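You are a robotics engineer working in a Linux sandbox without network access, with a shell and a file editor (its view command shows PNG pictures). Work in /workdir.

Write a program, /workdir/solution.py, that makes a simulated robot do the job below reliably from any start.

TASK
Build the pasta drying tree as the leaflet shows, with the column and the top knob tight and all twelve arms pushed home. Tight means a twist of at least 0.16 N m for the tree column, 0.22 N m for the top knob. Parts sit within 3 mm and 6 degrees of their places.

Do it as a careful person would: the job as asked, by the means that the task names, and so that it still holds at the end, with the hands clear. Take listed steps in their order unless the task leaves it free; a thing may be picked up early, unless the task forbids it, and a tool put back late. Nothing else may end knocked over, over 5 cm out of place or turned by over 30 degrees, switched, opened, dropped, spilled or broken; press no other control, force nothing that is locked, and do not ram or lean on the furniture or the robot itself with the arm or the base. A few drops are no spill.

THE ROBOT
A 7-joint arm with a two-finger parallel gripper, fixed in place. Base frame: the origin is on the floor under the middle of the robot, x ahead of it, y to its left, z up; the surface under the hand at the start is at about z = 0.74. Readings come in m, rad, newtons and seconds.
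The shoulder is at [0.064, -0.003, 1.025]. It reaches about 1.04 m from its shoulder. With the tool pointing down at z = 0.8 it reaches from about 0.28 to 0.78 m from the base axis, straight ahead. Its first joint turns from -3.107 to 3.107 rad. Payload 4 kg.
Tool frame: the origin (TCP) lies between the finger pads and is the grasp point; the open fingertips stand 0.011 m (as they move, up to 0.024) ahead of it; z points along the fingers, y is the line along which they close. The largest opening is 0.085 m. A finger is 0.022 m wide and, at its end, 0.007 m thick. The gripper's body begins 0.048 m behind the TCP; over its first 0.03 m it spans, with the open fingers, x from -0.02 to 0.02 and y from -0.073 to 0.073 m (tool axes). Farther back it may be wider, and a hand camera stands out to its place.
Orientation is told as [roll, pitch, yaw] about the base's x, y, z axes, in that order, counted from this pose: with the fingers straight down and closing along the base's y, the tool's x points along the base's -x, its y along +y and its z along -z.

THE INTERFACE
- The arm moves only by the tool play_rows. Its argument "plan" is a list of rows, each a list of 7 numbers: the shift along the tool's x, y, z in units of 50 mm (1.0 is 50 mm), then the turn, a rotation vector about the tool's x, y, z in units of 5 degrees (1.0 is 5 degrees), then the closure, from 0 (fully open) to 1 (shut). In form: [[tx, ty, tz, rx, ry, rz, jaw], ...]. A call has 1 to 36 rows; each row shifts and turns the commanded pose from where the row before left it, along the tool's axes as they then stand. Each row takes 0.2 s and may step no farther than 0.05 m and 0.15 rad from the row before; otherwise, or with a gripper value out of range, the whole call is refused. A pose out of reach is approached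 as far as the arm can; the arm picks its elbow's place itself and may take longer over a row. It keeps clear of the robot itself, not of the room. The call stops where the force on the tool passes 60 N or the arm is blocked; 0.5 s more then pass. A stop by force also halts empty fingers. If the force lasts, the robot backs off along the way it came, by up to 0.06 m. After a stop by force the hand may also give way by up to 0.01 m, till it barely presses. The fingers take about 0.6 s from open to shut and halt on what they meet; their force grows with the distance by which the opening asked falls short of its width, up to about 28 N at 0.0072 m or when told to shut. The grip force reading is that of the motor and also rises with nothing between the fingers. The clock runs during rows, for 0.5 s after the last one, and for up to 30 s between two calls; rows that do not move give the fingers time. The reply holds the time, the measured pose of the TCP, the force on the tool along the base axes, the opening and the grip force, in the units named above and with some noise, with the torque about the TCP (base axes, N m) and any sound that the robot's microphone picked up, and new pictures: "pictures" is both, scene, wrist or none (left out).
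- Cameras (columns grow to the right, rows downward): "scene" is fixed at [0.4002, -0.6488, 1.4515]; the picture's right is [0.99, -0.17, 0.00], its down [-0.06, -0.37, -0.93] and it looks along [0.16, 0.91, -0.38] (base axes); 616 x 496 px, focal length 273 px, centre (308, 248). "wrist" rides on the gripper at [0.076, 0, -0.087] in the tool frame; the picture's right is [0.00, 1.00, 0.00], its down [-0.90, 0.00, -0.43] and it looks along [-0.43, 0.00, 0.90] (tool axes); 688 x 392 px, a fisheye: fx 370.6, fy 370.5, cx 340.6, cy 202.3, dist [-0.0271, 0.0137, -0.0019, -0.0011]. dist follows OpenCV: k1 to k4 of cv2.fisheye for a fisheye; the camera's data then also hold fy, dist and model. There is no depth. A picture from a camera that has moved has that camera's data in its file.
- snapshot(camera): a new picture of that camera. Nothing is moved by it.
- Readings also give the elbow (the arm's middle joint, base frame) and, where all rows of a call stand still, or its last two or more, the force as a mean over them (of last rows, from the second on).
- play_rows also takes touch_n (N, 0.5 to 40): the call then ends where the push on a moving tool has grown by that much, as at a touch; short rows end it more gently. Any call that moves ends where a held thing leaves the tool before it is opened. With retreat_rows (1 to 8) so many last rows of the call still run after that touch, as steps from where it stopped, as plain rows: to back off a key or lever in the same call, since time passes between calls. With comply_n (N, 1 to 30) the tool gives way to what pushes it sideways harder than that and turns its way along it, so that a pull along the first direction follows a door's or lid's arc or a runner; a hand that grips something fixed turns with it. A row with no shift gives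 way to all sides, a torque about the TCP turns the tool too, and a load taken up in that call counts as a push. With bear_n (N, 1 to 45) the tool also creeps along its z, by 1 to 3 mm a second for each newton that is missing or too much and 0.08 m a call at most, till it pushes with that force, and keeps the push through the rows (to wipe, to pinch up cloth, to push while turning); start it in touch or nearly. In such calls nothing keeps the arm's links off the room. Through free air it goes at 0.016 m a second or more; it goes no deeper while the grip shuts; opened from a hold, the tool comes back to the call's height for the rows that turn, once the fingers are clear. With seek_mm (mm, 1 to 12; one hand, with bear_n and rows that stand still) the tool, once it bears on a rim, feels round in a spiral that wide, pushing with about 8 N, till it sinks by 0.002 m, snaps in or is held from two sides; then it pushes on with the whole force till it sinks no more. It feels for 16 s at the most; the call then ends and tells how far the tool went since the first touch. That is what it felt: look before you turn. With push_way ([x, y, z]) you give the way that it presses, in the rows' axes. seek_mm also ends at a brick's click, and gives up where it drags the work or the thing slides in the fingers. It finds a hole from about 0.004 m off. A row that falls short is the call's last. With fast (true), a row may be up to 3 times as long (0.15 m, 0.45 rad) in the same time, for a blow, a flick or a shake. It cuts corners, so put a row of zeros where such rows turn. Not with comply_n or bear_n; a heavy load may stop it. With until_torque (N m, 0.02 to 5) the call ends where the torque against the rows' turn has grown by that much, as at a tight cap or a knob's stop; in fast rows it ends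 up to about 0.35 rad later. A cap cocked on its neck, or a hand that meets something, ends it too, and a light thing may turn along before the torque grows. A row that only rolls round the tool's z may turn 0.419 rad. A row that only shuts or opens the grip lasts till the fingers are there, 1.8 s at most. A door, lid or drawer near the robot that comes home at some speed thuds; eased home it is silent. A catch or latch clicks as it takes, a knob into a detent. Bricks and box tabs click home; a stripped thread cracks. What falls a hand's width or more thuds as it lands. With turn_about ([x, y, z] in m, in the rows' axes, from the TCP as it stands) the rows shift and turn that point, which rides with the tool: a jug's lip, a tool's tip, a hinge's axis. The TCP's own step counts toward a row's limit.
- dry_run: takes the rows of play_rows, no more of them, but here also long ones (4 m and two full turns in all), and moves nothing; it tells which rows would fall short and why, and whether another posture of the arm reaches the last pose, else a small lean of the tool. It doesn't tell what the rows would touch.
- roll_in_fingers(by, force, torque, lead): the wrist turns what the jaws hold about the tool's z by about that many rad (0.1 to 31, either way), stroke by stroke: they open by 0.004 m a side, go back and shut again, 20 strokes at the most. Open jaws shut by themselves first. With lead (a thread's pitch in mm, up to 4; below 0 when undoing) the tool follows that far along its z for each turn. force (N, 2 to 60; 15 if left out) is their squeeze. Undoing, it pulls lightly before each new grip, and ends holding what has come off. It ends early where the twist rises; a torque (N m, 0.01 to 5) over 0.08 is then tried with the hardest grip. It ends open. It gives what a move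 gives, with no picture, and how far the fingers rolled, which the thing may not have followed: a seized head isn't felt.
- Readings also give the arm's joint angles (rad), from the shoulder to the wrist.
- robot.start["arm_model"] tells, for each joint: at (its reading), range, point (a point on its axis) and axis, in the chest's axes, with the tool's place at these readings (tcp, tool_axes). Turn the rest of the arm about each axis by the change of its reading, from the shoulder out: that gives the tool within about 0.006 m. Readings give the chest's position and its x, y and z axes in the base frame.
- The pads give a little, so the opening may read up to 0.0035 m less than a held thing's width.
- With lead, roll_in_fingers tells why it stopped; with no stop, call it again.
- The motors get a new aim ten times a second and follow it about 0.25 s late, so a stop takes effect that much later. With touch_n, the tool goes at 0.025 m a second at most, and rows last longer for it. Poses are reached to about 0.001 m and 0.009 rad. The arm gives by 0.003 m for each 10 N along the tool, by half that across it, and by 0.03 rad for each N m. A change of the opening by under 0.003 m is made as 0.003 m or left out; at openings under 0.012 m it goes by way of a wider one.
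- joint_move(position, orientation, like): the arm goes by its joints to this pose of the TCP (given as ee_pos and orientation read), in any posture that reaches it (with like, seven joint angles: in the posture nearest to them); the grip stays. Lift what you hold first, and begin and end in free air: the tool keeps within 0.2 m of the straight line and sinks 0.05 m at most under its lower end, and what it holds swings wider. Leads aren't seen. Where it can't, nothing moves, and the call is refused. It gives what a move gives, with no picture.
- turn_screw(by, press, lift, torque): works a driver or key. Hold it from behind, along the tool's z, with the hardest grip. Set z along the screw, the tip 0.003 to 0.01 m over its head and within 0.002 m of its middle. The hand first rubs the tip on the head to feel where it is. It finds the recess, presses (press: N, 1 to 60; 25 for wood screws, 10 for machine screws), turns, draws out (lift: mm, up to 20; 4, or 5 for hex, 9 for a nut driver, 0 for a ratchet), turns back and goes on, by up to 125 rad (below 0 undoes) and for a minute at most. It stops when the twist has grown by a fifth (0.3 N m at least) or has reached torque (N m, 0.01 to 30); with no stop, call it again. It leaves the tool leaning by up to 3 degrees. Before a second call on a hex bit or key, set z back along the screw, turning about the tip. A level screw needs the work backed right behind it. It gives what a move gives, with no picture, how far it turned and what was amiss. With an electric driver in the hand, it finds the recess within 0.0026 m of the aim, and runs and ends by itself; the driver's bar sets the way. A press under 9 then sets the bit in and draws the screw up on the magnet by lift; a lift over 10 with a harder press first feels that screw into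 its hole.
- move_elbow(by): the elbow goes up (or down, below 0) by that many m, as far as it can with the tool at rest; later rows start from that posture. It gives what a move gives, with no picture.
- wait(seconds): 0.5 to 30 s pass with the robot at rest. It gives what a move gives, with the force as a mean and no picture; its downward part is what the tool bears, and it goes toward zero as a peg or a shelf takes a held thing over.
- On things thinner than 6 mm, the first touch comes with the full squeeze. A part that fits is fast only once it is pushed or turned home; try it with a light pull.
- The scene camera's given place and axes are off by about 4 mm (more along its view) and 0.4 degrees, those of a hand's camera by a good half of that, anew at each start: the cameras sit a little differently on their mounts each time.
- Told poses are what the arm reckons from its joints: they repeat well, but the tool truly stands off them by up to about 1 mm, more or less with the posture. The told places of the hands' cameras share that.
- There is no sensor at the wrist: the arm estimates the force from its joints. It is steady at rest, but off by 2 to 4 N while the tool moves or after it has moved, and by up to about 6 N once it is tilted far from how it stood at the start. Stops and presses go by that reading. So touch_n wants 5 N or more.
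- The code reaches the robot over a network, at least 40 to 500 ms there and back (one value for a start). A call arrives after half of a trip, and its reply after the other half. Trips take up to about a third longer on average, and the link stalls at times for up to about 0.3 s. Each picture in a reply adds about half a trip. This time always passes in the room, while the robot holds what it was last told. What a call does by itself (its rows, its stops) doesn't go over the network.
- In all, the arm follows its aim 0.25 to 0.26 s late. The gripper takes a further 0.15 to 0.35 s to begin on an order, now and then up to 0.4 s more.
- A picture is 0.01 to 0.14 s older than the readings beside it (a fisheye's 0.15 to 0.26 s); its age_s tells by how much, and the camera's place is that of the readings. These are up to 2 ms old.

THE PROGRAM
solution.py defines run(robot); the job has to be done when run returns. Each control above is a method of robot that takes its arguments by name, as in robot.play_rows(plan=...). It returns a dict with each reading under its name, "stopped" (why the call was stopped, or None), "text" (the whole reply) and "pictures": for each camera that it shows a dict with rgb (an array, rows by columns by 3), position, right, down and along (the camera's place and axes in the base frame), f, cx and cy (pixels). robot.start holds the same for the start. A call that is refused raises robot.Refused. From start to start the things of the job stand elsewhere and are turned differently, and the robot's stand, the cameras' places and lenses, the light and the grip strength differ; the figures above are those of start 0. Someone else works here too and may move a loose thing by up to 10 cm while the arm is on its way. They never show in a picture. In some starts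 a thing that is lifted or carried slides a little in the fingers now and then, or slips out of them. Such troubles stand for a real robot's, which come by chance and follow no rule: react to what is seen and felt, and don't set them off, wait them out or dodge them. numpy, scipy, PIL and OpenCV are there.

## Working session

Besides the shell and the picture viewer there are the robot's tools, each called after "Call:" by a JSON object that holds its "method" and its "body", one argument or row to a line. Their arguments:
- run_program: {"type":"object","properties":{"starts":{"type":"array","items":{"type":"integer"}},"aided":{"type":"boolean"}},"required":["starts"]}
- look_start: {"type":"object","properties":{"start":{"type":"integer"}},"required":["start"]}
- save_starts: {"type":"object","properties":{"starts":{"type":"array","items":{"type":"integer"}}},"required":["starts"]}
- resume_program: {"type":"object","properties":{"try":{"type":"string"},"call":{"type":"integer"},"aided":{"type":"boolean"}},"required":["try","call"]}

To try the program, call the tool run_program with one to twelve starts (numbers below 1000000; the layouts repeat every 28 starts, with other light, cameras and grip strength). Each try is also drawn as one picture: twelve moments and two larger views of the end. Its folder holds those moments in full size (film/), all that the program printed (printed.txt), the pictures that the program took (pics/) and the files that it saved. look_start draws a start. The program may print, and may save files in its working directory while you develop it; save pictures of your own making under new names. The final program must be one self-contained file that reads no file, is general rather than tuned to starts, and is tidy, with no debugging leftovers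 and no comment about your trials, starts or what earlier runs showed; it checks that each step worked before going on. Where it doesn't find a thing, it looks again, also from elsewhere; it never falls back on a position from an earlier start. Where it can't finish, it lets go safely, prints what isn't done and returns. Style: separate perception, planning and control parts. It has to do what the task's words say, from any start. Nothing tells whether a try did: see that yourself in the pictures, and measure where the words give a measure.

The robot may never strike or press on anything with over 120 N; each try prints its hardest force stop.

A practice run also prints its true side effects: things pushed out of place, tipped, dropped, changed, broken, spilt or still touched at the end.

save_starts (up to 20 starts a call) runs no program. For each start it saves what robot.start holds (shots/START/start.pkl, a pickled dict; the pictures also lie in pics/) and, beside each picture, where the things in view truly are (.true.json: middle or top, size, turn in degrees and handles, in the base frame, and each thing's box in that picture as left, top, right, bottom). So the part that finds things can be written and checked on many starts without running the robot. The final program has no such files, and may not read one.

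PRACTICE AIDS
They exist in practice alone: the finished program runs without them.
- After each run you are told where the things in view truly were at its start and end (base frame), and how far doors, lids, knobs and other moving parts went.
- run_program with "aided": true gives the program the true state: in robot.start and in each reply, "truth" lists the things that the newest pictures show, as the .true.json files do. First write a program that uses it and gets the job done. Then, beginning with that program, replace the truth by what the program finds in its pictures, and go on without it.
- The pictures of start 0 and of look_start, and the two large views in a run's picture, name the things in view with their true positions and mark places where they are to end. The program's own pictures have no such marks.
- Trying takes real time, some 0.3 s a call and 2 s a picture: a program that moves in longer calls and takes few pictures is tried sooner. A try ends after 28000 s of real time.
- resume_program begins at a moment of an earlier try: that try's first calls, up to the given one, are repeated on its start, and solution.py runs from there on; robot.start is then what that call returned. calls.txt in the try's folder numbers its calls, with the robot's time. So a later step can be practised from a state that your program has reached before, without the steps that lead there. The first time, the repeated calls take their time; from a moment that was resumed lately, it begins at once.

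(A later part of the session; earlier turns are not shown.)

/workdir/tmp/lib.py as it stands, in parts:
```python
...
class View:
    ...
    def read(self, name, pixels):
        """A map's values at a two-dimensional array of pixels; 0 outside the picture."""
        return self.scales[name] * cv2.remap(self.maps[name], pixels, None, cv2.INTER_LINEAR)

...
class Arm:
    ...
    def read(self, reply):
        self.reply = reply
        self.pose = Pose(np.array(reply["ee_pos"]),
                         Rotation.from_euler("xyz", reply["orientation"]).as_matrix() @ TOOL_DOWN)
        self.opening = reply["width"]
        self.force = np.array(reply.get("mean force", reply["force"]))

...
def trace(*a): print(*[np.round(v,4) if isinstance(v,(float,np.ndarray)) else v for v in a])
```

```bash
cd /workdir; cat > tmp/yawstat.py <<'EOF'
import re,glob,sys
import numpy as np
for d in sorted(glob.glob('/workdir/runs/0[5-9]*_start*')):
    try: L=open(d+'/trace.txt').read().splitlines()
    except Exception: continue
    idx={k:[i for i,l in enumerate(L) if 'STEP '+k in l] for k in ('staggering','setting the knob','screwing the knob','making room','fitting arm 1 of the bottom')}
    if not idx['staggering'] or not idx['screwing the knob']: continue
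    end=(idx['making room'] or idx['fitting arm 1 of the bottom'] or [len(L)])[0]
    if not idx['setting the knob']: continue
    def yaws(a,b):
        y=[l.split('yaw')[1].split() for l in L[a:b] if '   yaw' in l]
        return np.array(y[-3:],float) if len(y)>=3 else None
    a=yaws(idx['staggering'][0],idx['setting the knob'][0]); b=yaws(idx['screwing the knob'][0],end)
    if a is None or b is None: continue
    w=lambda x:(x+45)%90-45
    ea=w(a[:,2]-a[0,2]-[0,30,60]); eb=w(b[:,2]-b[0,2]-[0,30,60])
    print(d[-14:].strip('/s'), 'before',ea.round(1),'after',eb.round(1),'change',w(b[:,2]-a[:,2]).round(1), b[:,1].min())
EOF
python3 tmp/yawstat.py; sed -n 166,200p runs/075_start626/trace.txt | cut -c1-220
```

```text
ns/051_start16 before [0.  1.3 2.6] after [0.  1.3 3. ] change [-9.8 -9.8 -9.3] 0.39
ns/051_start17 before [ 0.  -1.  -2.8] after [ 0.  -0.5 -3.4] change [-4.8 -4.2 -5.5] 0.31
ns/053_start18 before [0.  0.8 0.6] after [ 0.   0.4 -0.2] change [ 0.  -0.4 -0.7] 0.43
ns/053_start19 before [0.  1.4 2.5] after [0.  0.4 2.3] change [-21.1 -22.  -21.2] 0.36
ns/054_start20 before [ 0.   0.6 -1.4] after [ 0.   0.1 -2.3] change [-1.8 -2.3 -2.7] 0.4
ns/054_start21 before [ 0.  -0.6 -1.4] after [ 0.  -1.2 -1.5] change [-4.7 -5.3 -4.8] 0.4
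ns/055_start22 before [0.  0.  0.1] after [ 0.  -0.3 -2.2] change [ 0.6  0.3 -1.6] 0.4
ns/055_start23 before [ 0.  -1.1  0.6] after [ 0.  -0.7  0.9] change [-2.8 -2.4 -2.5] 0.45
ns/056_start24 before [ 0.  -1.5 -0.7] after [ 0.  -1.6 -1.3] change [-0.7 -0.8 -1.3] 0.34
ns/058_start26 before [ 0.  -0.7  0.7] after [ 0.  -1.2  0.1] change [ 0.1 -0.3 -0.5] 0.44
ns/058_start27 before [ 0.   0.9 -0.6] after [ 0.   0.4 -0.9] change [-2.9 -3.4 -3.1] 0.41
ns/059_start26 before [ 0.  -0.2  0.5] after [ 0.  -0.3  0.1] change [-0.7 -0.8 -1.1] 0.42
ns/059_start28 before [0.  1.7 0.3] after [ 0.   0.7 -0.7] change [-1.8 -2.8 -2.7] 0.4
ns/060_start29 before [ 0.  -3.  -1.4] after [ 0.  -3.1 -2.1] change [-0.1 -0.2 -0.8] 0.36
ns/060_start30 before [ 0.  -0.5 -1.2] after [ 0.  -0.6 -2.3] change [ 0.   0.  -1.1] 0.39
ns/060_start32 before [ 0.   0.6 -0.2] after [ 0.   0.5 -1. ] change [ 0.1  0.  -0.7] 0.39
ns/060_start34 before [ 0.  -0.  -0.7] after [ 0.  -0.8 -1.3] change [-0.5 -1.3 -1.1] 0.27
ns/064_start19 before [0.  0.7 0.5] after [0.  0.8 0.6] change [-0.1 -0.1  0. ] 0.32
ns/064_start20 before [ 0.   1.1 -1.5] after [ 0.   0.5 -1.6] change [-3.3 -3.9 -3.3] 0.36
ns/064_start24 before [ 0.  -1.   1.2] after [ 0.  -0.6  0.5] change [-0.2  0.3 -0.9] 0.37
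ns/064_start34 before [ 0.  -1.1 -0. ] after [ 0.  -0.9 -0.1] change [ 0.   0.2 -0.1] 0.36
ns/066_start35 before [ 0.   0.2 -0.3] after [0.  0.8 0.5] change [1.6 2.2 2.5] 0.39
ns/066_start38 before [0.  0.7 0.6] after [0.  0.1 0.4] change [1.1 0.5 0.9] 0.41
ns/066_start40 before [ 0.  -1.3 -1. ] after [ 0.  -2.  -2.1] change [1.5 0.8 0.4] 0.42
ns/068_start36 before [ 0.   0.7 -0.2] after [ 0.   0.6 -0.1] change [1.2 1.1 1.3] 0.4
ns/068_start37 before [ 0.  -0.1 -0.2] after [0.  0.9 0.7] change [-0.  1.  1.] 0.4
ns/068_start39 before [ 0.   0.8 -0.4] after [0.  0.4 0.1] change [0.7 0.3 1.2] 0.42
ns/068_start41 before [0.  1.  0.4] after [0.  1.  0.1] change [1.  1.  0.8] 0.43
068_start501 before [ 0.   1.6 -0.2] after [0.  2.5 0.2] change [0.6 1.5 1.1] 0.27
ns/068_start59 before [ 0.   0.3 -1.7] after [ 0.   0.2 -1.9] change [1.7 1.6 1.6] 0.43
069_start610 before [0.  0.8 1. ] after [ 0.  -0.5  0.3] change [2.1 0.7 1.4] 0.41
069_start611 before [0.  0.3 0.1] after [0.  0.6 1. ] change [0.4 0.6 1.2] 0.42
069_start612 before [ 0.  -0.2  1. ] after [0.  0.4 1.8] change [1.2 1.9 2. ] 0.39
069_start613 before [0.  0.6 0.8] after [0.  0.8 0.7] change [-1.5 -1.3 -1.6] 0.39
069_start614 before [ 0.   0.8 -0.7] after [ 0.   0.3 -2. ] change [2.1 1.6 0.9] 0.39
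069_start615 before [0.  0.3 1.1] after [0.  0.2 1.1] change [2.1 2.  2.1] 0.41
074_start616 before [ 0.   0.2 -0. ] after [ 0.   0.7 -0.8] change [ 0.   0.6 -0.7] 0.43
074_start617 before [ 0.  -2.7 -0.8] after [ 0.  -2.5 -0.8] change [1.3 1.5 1.3] 0.37
074_start618 before [ 0.  -0.1  2. ] after [ 0.  -0.1  1.5] change [0.6 0.6 0.1] 0.36
074_start619 before [ 0.   0.5 -0.3] after [ 0.   0.2 -0.9] change [1.9 1.5 1.3] 0.43
074_start620 before [ 0.  -1.1 -1.7] after [ 0.  -0.7 -1.8] change [-0.2  0.2 -0.3] 0.43
074_start621 before [ 0. -1. -1.] after [ 0.  -0.7 -1. ] change [3.1 3.4 3.1] 0.4
075_start616 before [0.  0.8 0.1] after [ 0.   0.2 -1.9] change [ 1.   0.4 -1. ] 0.41
075_start622 before [ 0.  -0.2 -0.6] after [ 0.  -1.2 -1.4] change [2.6 1.6 1.8] 0.34
075_start623 before [ 0.  -0.8 -0.6] after [ 0.  -1.2 -1.4] change [ 0.1 -0.2 -0.6] 0.41
075_start624 before [0.  1.2 0. ] after [ 0.  -0.2 -0.7] change [1.7 0.3 1. ] 0.3
075_start625 before [0.  2.  2.8] after [0.  2.5 2.5] change [0.5 1.  0.2] 0.43
075_start626 before [ 0.  -1.1  0.7] after [ 0.  -2.3 -6.2] change [ 2.4  1.2 -4.4] 0.42
[319 840s c78] STEP setting the knob on the rod
[319 840s c78] pick knob 1.47 lean 0.25 [ 3.8  0.  32.8]
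[321 846s c79]    rests 0 [96.5 96.5 63.2 92.9 67.2 61.7 69.9 65.5 65.2 69.  72.8 91.2 70.4 65.1 66.9 63.4 64.7 68.8]
[321 846s c79]    bore 0.00 [96.6  0.  25.9]
[321 846s c79]    sighted knob 0.97 [ 0.6  1.2 -0.9]
[321 846s c79] refit knob 1.00 [ 0.165  -0.4871  0.    ] [ 0.3528 -0.2278  0.7595]
[321 846s c79]    anew 1.47 56.00 lean 0.25 [ 3.8  0.  32.8]
[327 859s c80] held knob 0.65 0.62 foot [0. 0. 0.] tip -0.08 34.00
[327 859s c80]    sighted rod 0.00 [0. 0. 0.]
[331 864s c80]    sighted tree 0.94 [-0.5  0.7 -0.4]
[331 864s c80]    sighted tree 0.93 [-0.1  0.8 -0.5]
[331 864s c80] tree [-0.2802 -0.1411  0.    ] [0.541  0.0938 0.74  ]
[331 864s c80]    yaw -0.07 0.46 88.58
[331 864s c80]    yaw -0.11 0.42 27.43
[331 864s c80]    yaw -28.04 0.00 31.27
[334 870s c80] peck [0. 0. 0.] -8.54 [ 1.3 -1.4  0.7]
[334 870s c80] rest -0.04 [ 1.3 -1.4  0.7]
[338 875s c80]    sighted knob 0.84 [ 0.4  1.9 -1.2]
[338 875s c80]    sighted tree 0.63 [ 0.4  0.3 -0.7]
[338 875s c80] STEP screwing the knob tight
[342 932s c80] rolled 12.00 0.22 12.01 None [0.5411 0.0943 1.0652]
[343 994s c80] rolled 12.00 0.22 12.01 None [0.5412 0.0938 1.0633]
[344 1045s c80] rolled 12.00 0.22 12.01 None [0.5412 0.0939 1.0613]
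[346 1072s c80]    ! roll_in_fingers stopped: the twist at the wrist rose to the torque asked for
[346 1072s c80] rolled 9.68 0.22 1.66 the twist at the wrist rose to the torque asked for [0.5415 0.0934 1.0616]
[347 1085s c80]    ! roll_in_fingers stopped: the twist at the wrist rose to the torque asked for
[347 1085s c80] rolled 1.00 0.40 0.02 the twist at the wrist rose to the torque asked for [0.5413 0.0937 1.0618]
[353 1094s c80]    sighted tree 0.92 [ 1.3  2.2 -1. ]
[353 1094s c80]    sighted tree 0.92 [ 1.3  2.3 -0.8]
[353 1094s c80] tree [-1.2904  0.1826  0.    ] [0.54   0.0947 0.74  ]
[353 1094s c80]    yaw 2.51 0.46 1.09
[353 1094s c80]    yaw 1.36 0.49 28.78
[353 1094s c80]    yaw -4.41 0.42 54.90
[353 1094s c80] STEP making room at the arms
[353 1094s c80] STEP fitting arm 1 of the bottom hub
```

View /workdir/runs/075_start626/film.png

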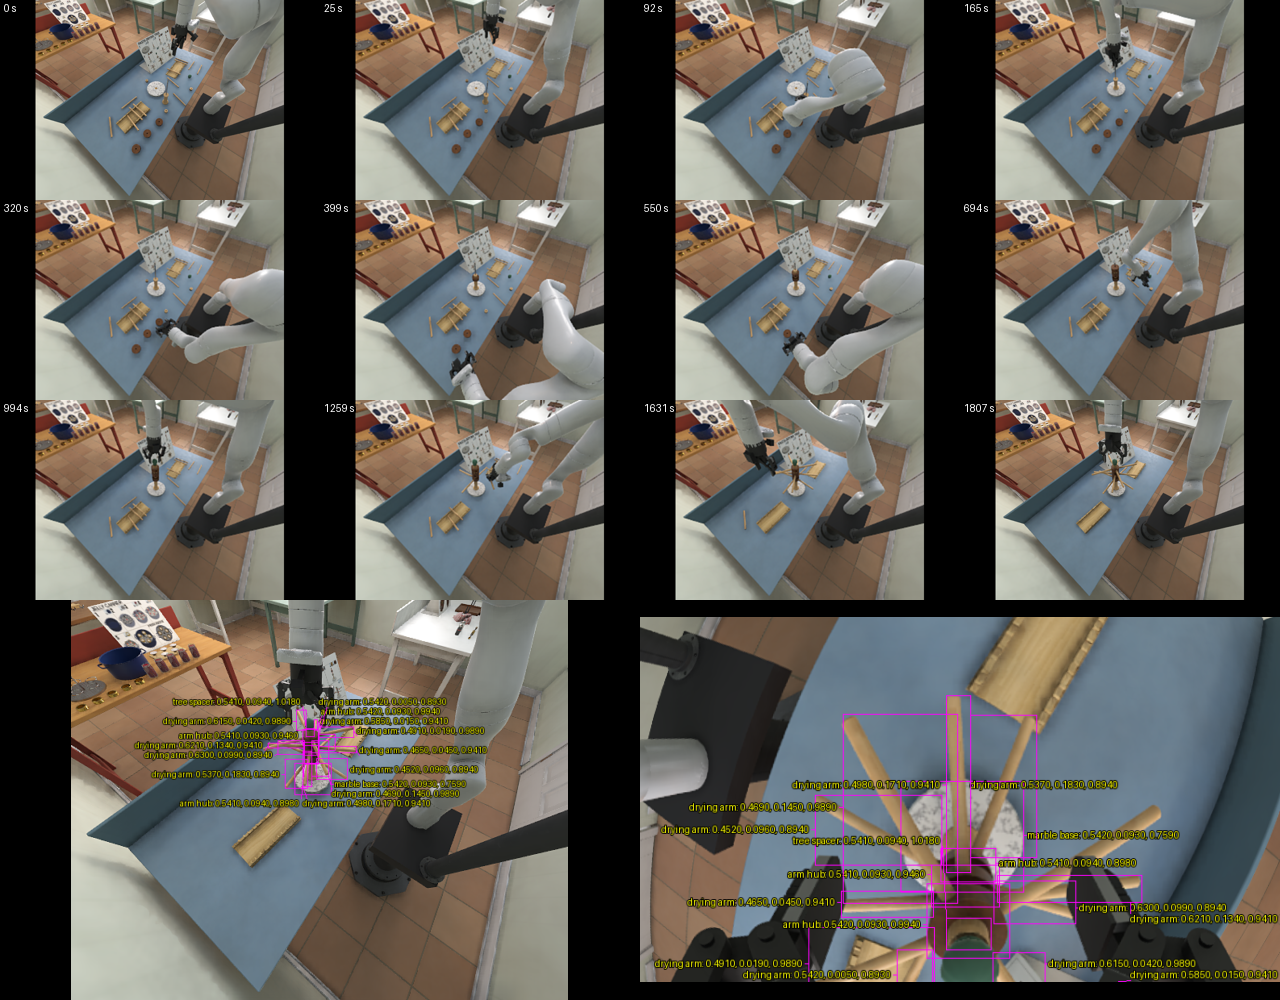

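```bash
cd /workdir; ls runs/075_start622/film; cat runs/075_start622/printed.txt; ls runs/075_start622/pics | tail -5; cat > tmp/hangstat.py <<'EOF'
import re,glob,sys
import numpy as np
A=[]
for d in sorted(glob.glob('/workdir/runs/0[7-9]*_start*')):
    try: L=open(d+'/trace.txt').read().splitlines()
    except Exception: continue
    i=[i for i,l in enumerate(L) if 'STEP checking' in l]
    if not i: continue
    h=np.array([l.split('hanging')[1].split() for l in L[i[0]:] if '   hanging' in l],float)
    if len(h)<12: continue
    n=len(h); h=h[-12:]
    A.append(h)
    print(d[-12:], n, 'prot',h[:,1].round(1), 'maxtilt',np.hypot(h[:,2],h[:,3]).max().round(1))
A=np.vstack(A); print(A.mean(0),A.std(0))
EOF
python3 tmp/hangstat.py; grep -n "def protrusion" -B3 -A22 src/30_finding.py
```

```text
00_0s.png
01_26s.png
02_64s.png
03_103s.png
04_241s.png
05_307s.png
06_408s.png
07_503s.png
08_724s.png
09_892s.png
10_1106s.png
11_1304s.png
The tree is built.
562_wrist.png
564_wrist.json
564_wrist.png
566_wrist.json
566_wrist.png
074_start616 12 prot [ 0.4 -0.4 -0.3  0.5 -1.2 -1.1  0.7  1.1 -0.2  0.7  0.5 -0.5] maxtilt 5.4
074_start617 12 prot [ 0.8 -0.4 -0.6  0.2 -0.3  0.5  0.  -1.   0.   0.3  0.  -0.3] maxtilt 5.3
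074_start618 37 prot [ 0.2  0.9 -0.4 -0.7  0.6  0.9  0.1  0.8  0.4  0.1 -0.1 -0. ] maxtilt 8.3
074_start619 12 prot [ 0.2  0.4  0.2 -0.6 -0.1 -1.1  1.1  1.4  0.3  0.8 -0.3 -0.2] maxtilt 4.9
074_start620 12 prot [ 0.2 -1.   0.6  0.8  0.5  0.4 -0.2  0.1  0.  -0.2  0.1  0. ] maxtilt 4.5
074_start621 12 prot [ 0.4  0.3 -0.1  0.1 -0.1 -0.4 -0.3  0.3 -0.8  0.9  0.2  0.2] maxtilt 6.3
075_start616 12 prot [ 0.   0.5 -0.1  0.1  0.4  0.3 -0.4 -0.7 -0.2 -0.1  0.3 -0.2] maxtilt 5.6
075_start622 12 prot [ 0.2 -1.   1.2  1.6  1.8 -0.7  0.9  0.9 -0.8  0.4  0.2 -0.5] maxtilt 6.0
075_start623 12 prot [ 0.   0.3 -0.7 -1.4 -0.  -0.5  0.4  0.1 -0.4  0.3 -0.  -0.9] maxtilt 4.2
075_start624 12 prot [-0.   0.1  0.6  0.3 -0.2 -0.5 -0.4  0.3  0.2 -0.8 -0.1  0.6] maxtilt 5.3
075_start625 12 prot [ 0.5 -0.2 -0.5 -0.2 -1.3 -1.   0.6  0.6 -0.  -0.7  0.6  0.2] maxtilt 6.1
075_start626 12 prot [ 0.4  0.4 -0.3 -0.4  0.8  0.5 -0.2 -0.5 -0.7 -0.1  0.   0.2] maxtilt 6.0
[0.88694444 0.04347222 3.59152778 0.28597222] [0.0425943  0.58036066 0.53138618 2.09496961]
248-        arms = self.arms_of(hub)
249-        return [hole for hole in hole_poses(hub.pose) if all(arm.pose.axis @ hole.axis < 0.7 for arm in arms)]
250-
251:    def protrusion(self, arm):
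252-        """How far the inner end of a mounted arm is from the bottom of its hole."""
253-        return level_distance(arm.pose.p, self.base.pose.p) - HOLE_BOTTOM
254-
255-    def standing_out(self, allowed):
256-        """The mounted arms that stand out by more than is allowed, the worst first."""
257-        return sorted((arm for arm in self.built(ARM) if self.protrusion(arm) > allowed), key=self.protrusion)[::-1]
258-
259-    def is_rail(self, arm):
260-        """Whether what was taken for an arm is the rail of a rack."""
261-        for rack in self.racks:
262-            ends = rack.pose.local([arm.pose.p, arm.reversed().p])
263-            along, across, _ = np.abs(ends.mean(0))
264-            if abs(across - RAIL_OFFSET) < 0.009 and np.ptp(ends[:, 1]) < 0.025 and along < RACK_LENGTH / 2 + 0.02:
265-                return True
266-        return False
267-
268-    def on_base(self, pts):
269-        return level_distance(pts, self.base.pose.p) < BASE.radius if self.base else np.zeros(len(pts), bool)
270-
271-    def ground(self, point):
272-        """The point under this one on which a part would rest."""
273-        on_rack = any(rack.covers(point) for rack in self.racks)
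```

```bash
cd /workdir; grep -n -E "STEP fitting arm|hanging|press|probe" runs/075_start622/trace.txt | cut -c1-160 | sed -n 1,150p
```

```text
145:[212 776s c38] STEP fitting arm 1 of the bottom hub
155:[225 802s c40]    press 25.00 at 24.99 F [0.6 0.  0.7]
156:[225 802s c40] probe [0. 0. 0.]
157:[226 804s c40]    press 14.00 at 13.80 F [ 0.9  0.3 -0.6]
158:[227 805s c40]    press 11.50 at 11.49 F [ 0.6 -0.6 -0.5]
159:[228 806s c40]    press 7.00 at 6.38 F [ 1.7 -0.6  0.4]
160:[229 807s c40]    press 2.50 at 2.49 F [ 3.  -2.  -0.1]
161:[230 809s c40]    press -2.50 at 0.38 F [ 9.  -1.3 -0.3]
162:[231 810s c40]    press -0.12 at 0.49 F [ 3.8 -2.2  0.3]
163:[232 811s c40]    press -0.01 at 0.49 F [ 3.7 -2.2  0.3]
164:[233 812s c40]    press -0.01 at 0.39 F [ 3.7 -2.2  0.3]
165:[234 813s c40]    press -0.11 at 0.39 F [ 3.5 -2.2  0.3]
166:[235 814s c40]    press -0.11 at 0.29 F [ 3.6 -2.1  0.3]
167:[238 818s c40]    hanging 0.58 0.80 3.50 0.09
168:[238 818s c40] STEP fitting arm 2 of the bottom hub
178:[251 841s c42]    press 25.00 at 24.96 F [ 0.9 -1.5  0.3]
179:[251 841s c42] probe [0. 0. 0.]
180:[252 843s c42]    press 14.00 at 14.48 F [ 1.9  1.2 -0.7]
181:[253 844s c42]    press 11.50 at 10.79 F [ 1.   0.1 -1.1]
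182:[254 846s c42]    press 7.00 at 6.39 F [ 1.4  1.1 -0.5]
183:[255 847s c42]    press 2.50 at 2.09 F [ 1.5  0.9 -0.8]
184:[256 848s c42]    press -2.50 at -1.51 F [ 3.2  1.8 -0.7]
185:[257 850s c42]    press -6.50 at -2.20 F [ 8.4  0.8 -0.8]
186:[258 851s c42]    press -2.70 at -1.71 F [ 4.4  0.8 -0.6]
187:[259 852s c42]    press -2.21 at -1.61 F [ 3.2  1.6 -0.6]
188:[260 853s c42]    press -2.11 at -1.61 F [ 3.2  1.5 -0.5]
189:[261 854s c42]    press -2.11 at -1.62 F [ 3.2  1.6 -0.5]
190:[262 855s c42]    press -2.12 at -1.62 F [ 3.2  1.6 -0.5]
191:[265 859s c42]    hanging 0.67 -0.24 3.53 0.61
192:[265 859s c42] STEP fitting arm 3 of the bottom hub
202:[278 886s c43]    press 25.00 at 24.05 F [ 0.8  0.4 -0.4]
203:[278 886s c43] probe [0. 0. 0.]
204:[279 888s c43]    press 14.00 at 15.00 F [ 2.3  0.3 -1.6]
205:[280 889s c43]    press 11.50 at 12.36 F [0.2 0.4 0. ]
206:[281 891s c43]    press 7.00 at 7.38 F [ 0.5  0.1 -0.9]
207:[282 892s c43]    press 2.50 at 3.25 F [ 1.2  0.4 -0.8]
208:[283 893s c43]    press -2.50 at -0.94 F [ 2.5 -0.6 -2. ]
209:[284 895s c43]    press -6.50 at -1.14 F [ 7.9 -0.8 -2. ]
210:[285 896s c43]    press -1.64 at -0.84 F [ 1.3 -0.3 -2.1]
211:[288 900s c43]    hanging 0.59 -0.80 3.50 -0.16
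212:[288 900s c43] STEP fitting arm 4 of the bottom hub
222:[301 928s c45]    press 25.00 at 24.97 F [ 1.8 -0.2 -0.5]
223:[301 928s c45] probe [0. 0. 0.]
224:[302 930s c45]    press 14.00 at 14.11 F [-0.  -0.3  0.4]
225:[303 931s c45]    press 11.50 at 11.30 F [ 0.3 -0.8  0.6]
226:[304 932s c45]    press 7.00 at 7.09 F [ 0.2 -0.8  0.1]
227:[305 933s c45]    press 2.50 at 2.19 F [ 0.6  1.  -0.9]
228:[306 935s c45]    press -2.50 at -1.91 F [1.4 0.8 0.7]
229:[307 936s c45]    press -6.50 at -3.11 F [8.8 0.  2.5]
230:[308 937s c45]    press -3.61 at -2.21 F [ 4.9 -0.1  1.1]
231:[309 938s c45]    press -2.71 at -2.10 F [ 2.  -0.4  1.1]
232:[312 942s c45]    hanging 0.99 -0.95 3.31 1.50
233:[312 942s c45] STEP fitting arm 1 of the middle hub
243:[326 968s c46]    press 25.00 at 24.93 F [ 0.1 -0.1 -0.7]
244:[326 968s c46] probe [0. 0. 0.]
245:[327 970s c46]    press 14.00 at 13.97 F [ 1.2 -0.2  0.8]
246:[328 971s c46]    press 11.50 at 11.69 F [1.2 0.1 0.8]
247:[329 972s c46]    press 7.00 at 7.02 F [1.3 0.6 1. ]
248:[330 974s c46]    press 2.50 at 2.59 F [ 2.2  0.5 -0.8]
249:[331 975s c46]    press -2.50 at 0.81 F [6.8 1.2 0.5]
250:[332 976s c46]    press 0.31 at 1.41 F [ 3.   0.7 -0.9]
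251:[333 977s c46]    press 0.91 at 1.41 F [ 3.   0.7 -0.8]
252:[336 981s c46]    hanging 0.69 2.39 3.56 -0.59
253:[336 981s c46] STEP fitting arm 2 of the middle hub
263:[349 1009s c47]    press 25.00 at 25.34 F [ 1.3  1.5 -0.3]
264:[349 1009s c47] probe [0. 0. 0.]
265:[350 1011s c47]    press 14.00 at 14.01 F [ 1.3  1.1 -1.6]
266:[351 1012s c47]    press 11.50 at 11.54 F [ 1.5  0.5 -1.1]
267:[352 1013s c47]    press 7.00 at 7.06 F [ 1.3  1.1 -2.7]
268:[353 1015s c47]    press 2.50 at 2.56 F [ 1.2  2.1 -1.5]
269:[354 1016s c47]    press -2.50 at -1.41 F [ 4.5  2.6 -0.6]
270:[355 1017s c47]    press -1.91 at -1.41 F [ 4.3  2.7 -0.7]
271:[356 1018s c47]    press -1.91 at -1.41 F [ 4.4  2.8 -0.6]
272:[357 1019s c47]    press -1.91 at -1.41 F [ 4.4  2.8 -0.6]
273:[358 1020s c47]    press -1.91 at -1.41 F [ 4.3  2.8 -0.6]
274:[359 1021s c47]    press -1.91 at -1.41 F [ 4.3  2.8 -0.6]
275:[362 1026s c47]    hanging 0.66 0.01 3.50 -0.32
276:[362 1026s c47] STEP fitting arm 3 of the middle hub
286:[376 1054s c49]    press 25.00 at 24.71 F [1.2 0.4 1. ]
287:[376 1054s c49] probe [0. 0. 0.]
288:[377 1056s c49]    press 14.00 at 13.73 F [ 0.2  0.3 -1. ]
289:[378 1058s c49]    press 11.50 at 11.63 F [-0.4  1.3 -0.9]
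290:[379 1059s c49]    press 7.00 at 7.18 F [ 0.9  0.1 -1.6]
291:[380 1060s c49]    press 2.50 at 3.07 F [ 0.7 -0.6 -1.3]
292:[381 1062s c49]    press -2.50 at -0.94 F [ 2.6 -1.1 -2. ]
293:[382 1063s c49]    press -6.50 at -2.35 F [ 6.3 -0.4 -1.9]
294:[383 1064s c49]    press -2.85 at -1.00 F [ 2.3 -1.1 -1.3]
295:[384 1065s c49]    press -1.50 at -0.81 F [ 0.1 -1.  -1.1]
296:[387 1069s c49]    hanging 0.66 -0.43 3.53 -0.23
297:[387 1069s c49] STEP fitting arm 4 of the middle hub
307:[402 1107s c51]    press 25.00 at 24.36 F [ 0.3 -0.6  1.3]
308:[402 1107s c51] probe [0. 0. 0.]
309:[403 1109s c51]    press 14.00 at 14.35 F [ 0.  -0.9 -1.5]
310:[404 1110s c51]    press 11.50 at 11.95 F [-0.5  1.1 -1.4]
311:[405 1111s c51]    press 7.00 at 6.48 F [-0.7  0.6 -2.4]
312:[406 1113s c51]    press 2.50 at 2.71 F [-0.   0.7 -1.1]
313:[407 1114s c51]    press -2.50 at -0.86 F [ 3.4  0.9 -0.1]
314:[408 1115s c51]    press -1.36 at -0.83 F [ 2.3 -0.3 -0.6]
315:[411 1119s c51]    hanging 0.66 -1.11 3.45 0.24
316:[411 1119s c51] STEP fitting arm 1 of the top hub
326:[424 1143s c53]    press 25.00 at 25.44 F [ 0.4 -0.2 -0.8]
327:[424 1143s c53] probe [0. 0. 0.]
328:[425 1145s c53]    press 14.00 at 13.45 F [ 1.3  1.2 -1.8]
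329:[426 1146s c53]    press 7.00 at 7.28 F [ 1.9  2.4 -0.8]
330:[427 1148s c53]    press 2.50 at 2.24 F [ 1.7 -0.1  0.5]
331:[428 1149s c53]    press -2.50 at -2.08 F [ 2.5  1.3 -1.6]
332:[429 1151s c53]    press -6.50 at -4.76 F [7.3 1.1 0.1]
333:[430 1152s c53]    press -5.26 at -3.99 F [6.6 0.8 0.6]
334:[431 1153s c53]    press -4.49 at -3.09 F [ 5.7  1.5 -0.4]
335:[432 1154s c53]    press -3.59 at -2.23 F [ 5.   1.4 -0.9]
336:[433 1155s c53]    press -2.73 at -2.15 F [ 3.6  1.6 -0.7]
337:[434 1156s c53]    press -2.65 at -2.15 F [ 3.6  1.8 -0.8]
338:[437 1160s c53]    hanging 0.76 -0.58 3.61 0.41
339:[437 1160s c53] STEP fitting arm 2 of the top hub
349:[450 1187s c54]    press 25.00 at 24.88 F [ 0.2 -1.   0.2]
350:[450 1187s c54] probe [0. 0. 0.]
351:[451 1189s c54]    press 14.00 at 13.85 F [ 0.8 -1.  -0.8]
352:[452 1190s c54]    press 11.50 at 11.75 F [ 1.2  0.1 -2.2]
353:[453 1191s c54]    press 7.00 at 6.92 F [ 1.  -0.5 -1.8]
354:[454 1192s c54]    press 2.50 at 2.31 F [ 0.7 -0.3 -1.9]
355:[455 1194s c54]    press -2.50 at -1.18 F [ 3.3  0.1 -2.5]
356:[456 1195s c54]    press -1.68 at -1.18 F [ 3.3 -0.  -2.3]
357:[457 1196s c54]    press -1.68 at -1.18 F [ 3.2  0.1 -2.2]
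358:[458 1197s c54]    press -1.68 at -1.18 F [ 3.2  0.  -2.2]
359:[459 1198s c54]    press -1.68 at -1.18 F [ 3.2  0.1 -2.2]
360:[460 1199s c54]    press -1.68 at -1.18 F [ 3.2  0.1 -2.1]
361:[463 1203s c54]    hanging 0.74 -0.31 3.56 -0.33
362:[463 1203s c54] STEP fitting arm 3 of the top hub
372:[477 1232s c55]    press 25.00 at 25.56 F [0.8 0.5 0.8]
373:[477 1232s c55] probe [0. 0. 0.]
374:[478 1234s c55]    press 14.00 at 13.50 F [ 1.4  1.2 -0.7]
375:[479 1235s c55]    press 11.50 at 11.22 F [ 1.4  0.8 -1.1]
376:[480 1236s c55]    press 7.00 at 6.74 F [ 1.3  0.1 -2.3]
377:[481 1237s c55]    press 2.50 at 2.43 F [ 1.5  0.4 -3.2]
378:[482 1239s c55]    press -2.50 at -1.42 F [ 3.4  1.2 -2.2]
379:[483 1240s c55]    press -6.50 at -3.89 F [ 6.5  0.8 -0.6]
380:[484 1242s c55]    press -4.39 at -2.24 F [ 5.   0.7 -0.9]
381:[485 1243s c55]    press -2.74 at -1.65 F [ 3.4  0.7 -1. ]
382:[486 1244s c55]    press -2.15 at -1.56 F [ 2.6  0.8 -0.6]
383:[489 1248s c55]    hanging 0.80 -0.66 3.46 -0.35
384:[489 1248s c55] STEP fitting arm 4 of the top hub
394:[502 1276s c57]    press 25.00 at 25.13 F [-0.1  0.2 -1. ]
395:[502 1276s c57] probe [0. 0. 0.]
396:[503 1278s c57]    press 14.00 at 14.27 F [ 0.3 -0.3 -0.2]
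397:[504 1279s c57]    press 11.50 at 11.42 F [1.2 0.1 0.3]
398:[505 1280s c57]    press 7.00 at 7.10 F [ 0.9  0.4 -0.6]
399:[506 1282s c57]    press 2.50 at 2.33 F [ 1.5  1.3 -0.7]
400:[507 1283s c57]    press -2.50 at -1.99 F [ 2.4  0.7 -0.1]
401:[508 1285s c57]    press -6.50 at -3.90 F [7.  1.9 1.1]
402:[509 1286s c57]    press -4.40 at -2.92 F [6.2 1.7 1.6]
```

```bash
cd /workdir; sed -n 100,160p runs/075_start626/trace.txt | cut -c1-260; cat tmp/rundbg.py
```

```text
[192 563s c41] held hub 0.26 0.56 foot [-0.4  0.5 -0.3] tip 0.13 57.30
[192 563s c41]    sighted rod 0.90 [-0.2 -0.4 -0.2]
[194 567s c41] peck [0. 0. 0.] -15.44 [-1.1 -1.  -0.4]
[195 570s c41] rest 0.36 [-0.6 -2.3 -1.4]
[199 575s c41]    sighted hub 0.88 [ 0.4  2.6 -0.2]
[199 575s c41]    sighted tree 0.87 [ 0.3  1.2 -0.1]
[199 575s c41]    yaw 0.47 0.49 59.23
[199 575s c41] STEP fitting the top spacer
[199 575s c41] pick spacer 1.51 lean 0.65 [ 9.   0.  29.7]
[201 583s c42]    sighted spacer 0.00 [0. 0. 0.]
[201 583s c42] TROUBLE the spacer is no longer where it was seen
[224 628s c43]    sighted tree 0.74 [-0.3  0.9 -0.1]
[224 628s c43]    sighted tree 0.74 [-0.   1.2 -0. ]
[224 628s c43] tree [ 0.0511 -0.6615  0.    ] [0.5414 0.0942 0.74  ]
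[224 628s c43]    yaw -0.32 0.47 88.40
[224 628s c43]    yaw -1.19 0.53 27.57
[224 628s c43]    yaw -0.32 0.52 58.91
[224 628s c43] stock s0.98 k1.00 a0.99 a0.99 a0.98 a0.95 a0.93 a0.92 a0.91 a0.91 a0.88 a0.86 a0.85 a0.81
[224 628s c43] pick spacer 1.52 lean 0.65 [ 9.   0.  29.7]
[226 641s c51]    sighted spacer 0.00 [0. 0. 0.]
[226 641s c51] TROUBLE the spacer is no longer where it was seen
[248 682s c52]    sighted tree 0.93 [ 0.1  0.4 -0.1]
[248 682s c52]    sighted tree 0.75 [-0.1  0.9 -0.1]
[248 682s c52] tree [-0.0445  0.0145  0.    ] [0.5413 0.0942 0.74  ]
[248 682s c52]    yaw -0.08 0.48 88.32
[248 682s c52]    yaw 0.41 0.47 27.97
[248 682s c52]    yaw 0.47 0.53 59.38
[248 682s c52] stock s0.91 k1.00 a1.00 a0.99 a0.99 a0.99 a0.98 a0.98 a0.97 a0.95 a0.95 a0.94 a0.90 a0.89
[248 682s c52] pick spacer 1.52 lean 0.65 [ 9.   0.  29.7]
[250 695s c60]    sighted spacer 0.00 [0. 0. 0.]
[250 695s c60] TROUBLE the spacer is no longer where it was seen
[273 738s c61]    sighted tree 0.75 [-0.   0.7 -0.1]
[273 738s c61]    sighted tree 0.83 [-0.2  1.1 -0.6]
[273 738s c61] tree [-0.0897 -0.1233  0.    ] [0.5412 0.0941 0.74  ]
[273 738s c61]    yaw 0.22 0.45 88.54
[273 738s c61]    yaw -0.18 0.50 27.79
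[273 738s c61]    yaw -0.52 0.48 58.86
[273 738s c61] stock s0.94 k1.00 a0.98 a0.98 a0.97 a0.97 a0.97 a0.96 a0.94 a0.94 a0.93 a0.92 a0.88 a0.81
[273 738s c61] pick spacer 1.52 lean 0.65 [ 9.   0.  29.7]
[275 752s c69]    sighted spacer 0.00 [0. 0. 0.]
[275 752s c69] TROUBLE the spacer is no longer where it was seen
[297 793s c70]    sighted tree 0.89 [ 0.3  0.4 -0.1]
[297 793s c70]    sighted tree 0.82 [-0.3  1.  -0.5]
[297 793s c70] tree [-0.1123  0.2536  0.    ] [0.5411 0.0943 0.74  ]
[297 793s c70]    yaw -0.09 0.43 88.46
[297 793s c70]    yaw 0.21 0.48 28.00
[297 793s c70]    yaw 0.05 0.49 58.92
[297 793s c70] stock s0.94 k1.00 a1.00 a1.00 a0.99 a0.99 a0.99 a0.98 a0.98 a0.94 a0.92 a0.91 a0.91 a0.89
[297 793s c70] pick spacer 1.52 lean 0.65 [ 9.   0.  29.7]
[299 806s c78]    sighted spacer 0.88 [ 0.9  0.1 -0.2]
[299 806s c78] refit spacer 0.94 [ 0.4208 -0.6976  0.    ] [ 0.2727 -0.0964  0.75  ]
[299 806s c78]    anew 1.52 50.00 lean 0.65 [ 9.   0.  29.7]
[305 820s c78] held spacer 0.62 0.65 foot [0.1 0.4 0.1] tip -0.16 27.10
[305 820s c78]    sighted rod 0.66 [ 0.5 -0.4 -1.3]
[307 822s c78] peck [0. 0. 0.] -1.51 [ 0.5 -2.3  1.9]
[310 827s c78] peck [ 0.5 -1.7  0. ] -14.75 [ 0.1 -2.6 -1.5]
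[311 829s c78] rest 0.07 [ 0.7 -2.4  1.2]
[315 834s c78]    sighted spacer 0.88 [-0.1  2.3 -0.4]
[315 834s c78]    sighted tree 0.68 [-0.2  1.7 -0.5]
[315 834s c78] STEP staggering the hubs
[319 840s c78]    sighted tree 0.69 [-0.3  1.   0.2]
import sys; sys.path.insert(0,'/workdir/tmp')
import pickle, io, glob
import lib
from lib import *
from dbg import canvas, dots, draw, crop, mont
np.set_printoptions(precision=4,suppress=True,linewidth=200)
class _U(pickle.Unpickler):
    def persistent_load(s,pid): return getattr(lib,pid[1])
def thaw(b): return None if b is None else _U(io.BytesIO(b)).load()
def stream(f):
    out=[]
    try:
        with open(f,'rb') as h:
            while True: out.append(pickle.load(h))
    except (EOFError,FileNotFoundError): pass
    return out
class Run:
    def __init__(s,name):
        s.dir=sorted(glob.glob(f'/workdir/runs/{name}*'))[0]
        s.calls={c['i']:c for c in stream(s.dir+'/calls.pkl')}
        s.states=stream(s.dir+'/states.pkl')
        s.pics=[i for i,c in s.calls.items() if c['pic']]
        s.files=dict(zip(s.pics,sorted(glob.glob(s.dir+'/pics/*_wrist.png'),key=lambda f:int(f.split('/')[-1].split('_')[0]))[1:]))
    def pose(s,i):
        r=s.calls[i]['r']; return Pose(np.array(r['ee_pos']),Rotation.from_euler('xyz',r['orientation']).as_matrix()@TOOL_DOWN)
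    def state(s,i):
        c=s.calls.get(i)
        if c and c.get('state'): return thaw(c['state'])
        return thaw([b for k,_,b in s.states if k<=i][-1])
    def picture(s,i):
        p=dict(s.calls[i]['pic']); p['rgb']=cv2.imread(s.files[i])[...,::-1].copy(); return p
    def view(s,i,camera=None):
        return View(camera or s.state(i)['camera'],s.picture(i),s.calls[i]['r']['width'])
    def truth(s,i,name=''):
        return [t for t in s.calls[i]['r'].get('truth',[]) if name in t['name']]
    def arm(s,i):
        st=s.state(i); a=Arm.__new__(Arm); a.kin=st['kin']; a.closure=st['closure']; a.read(s.calls[i]['r']); a.aim=a.pose; return a
```

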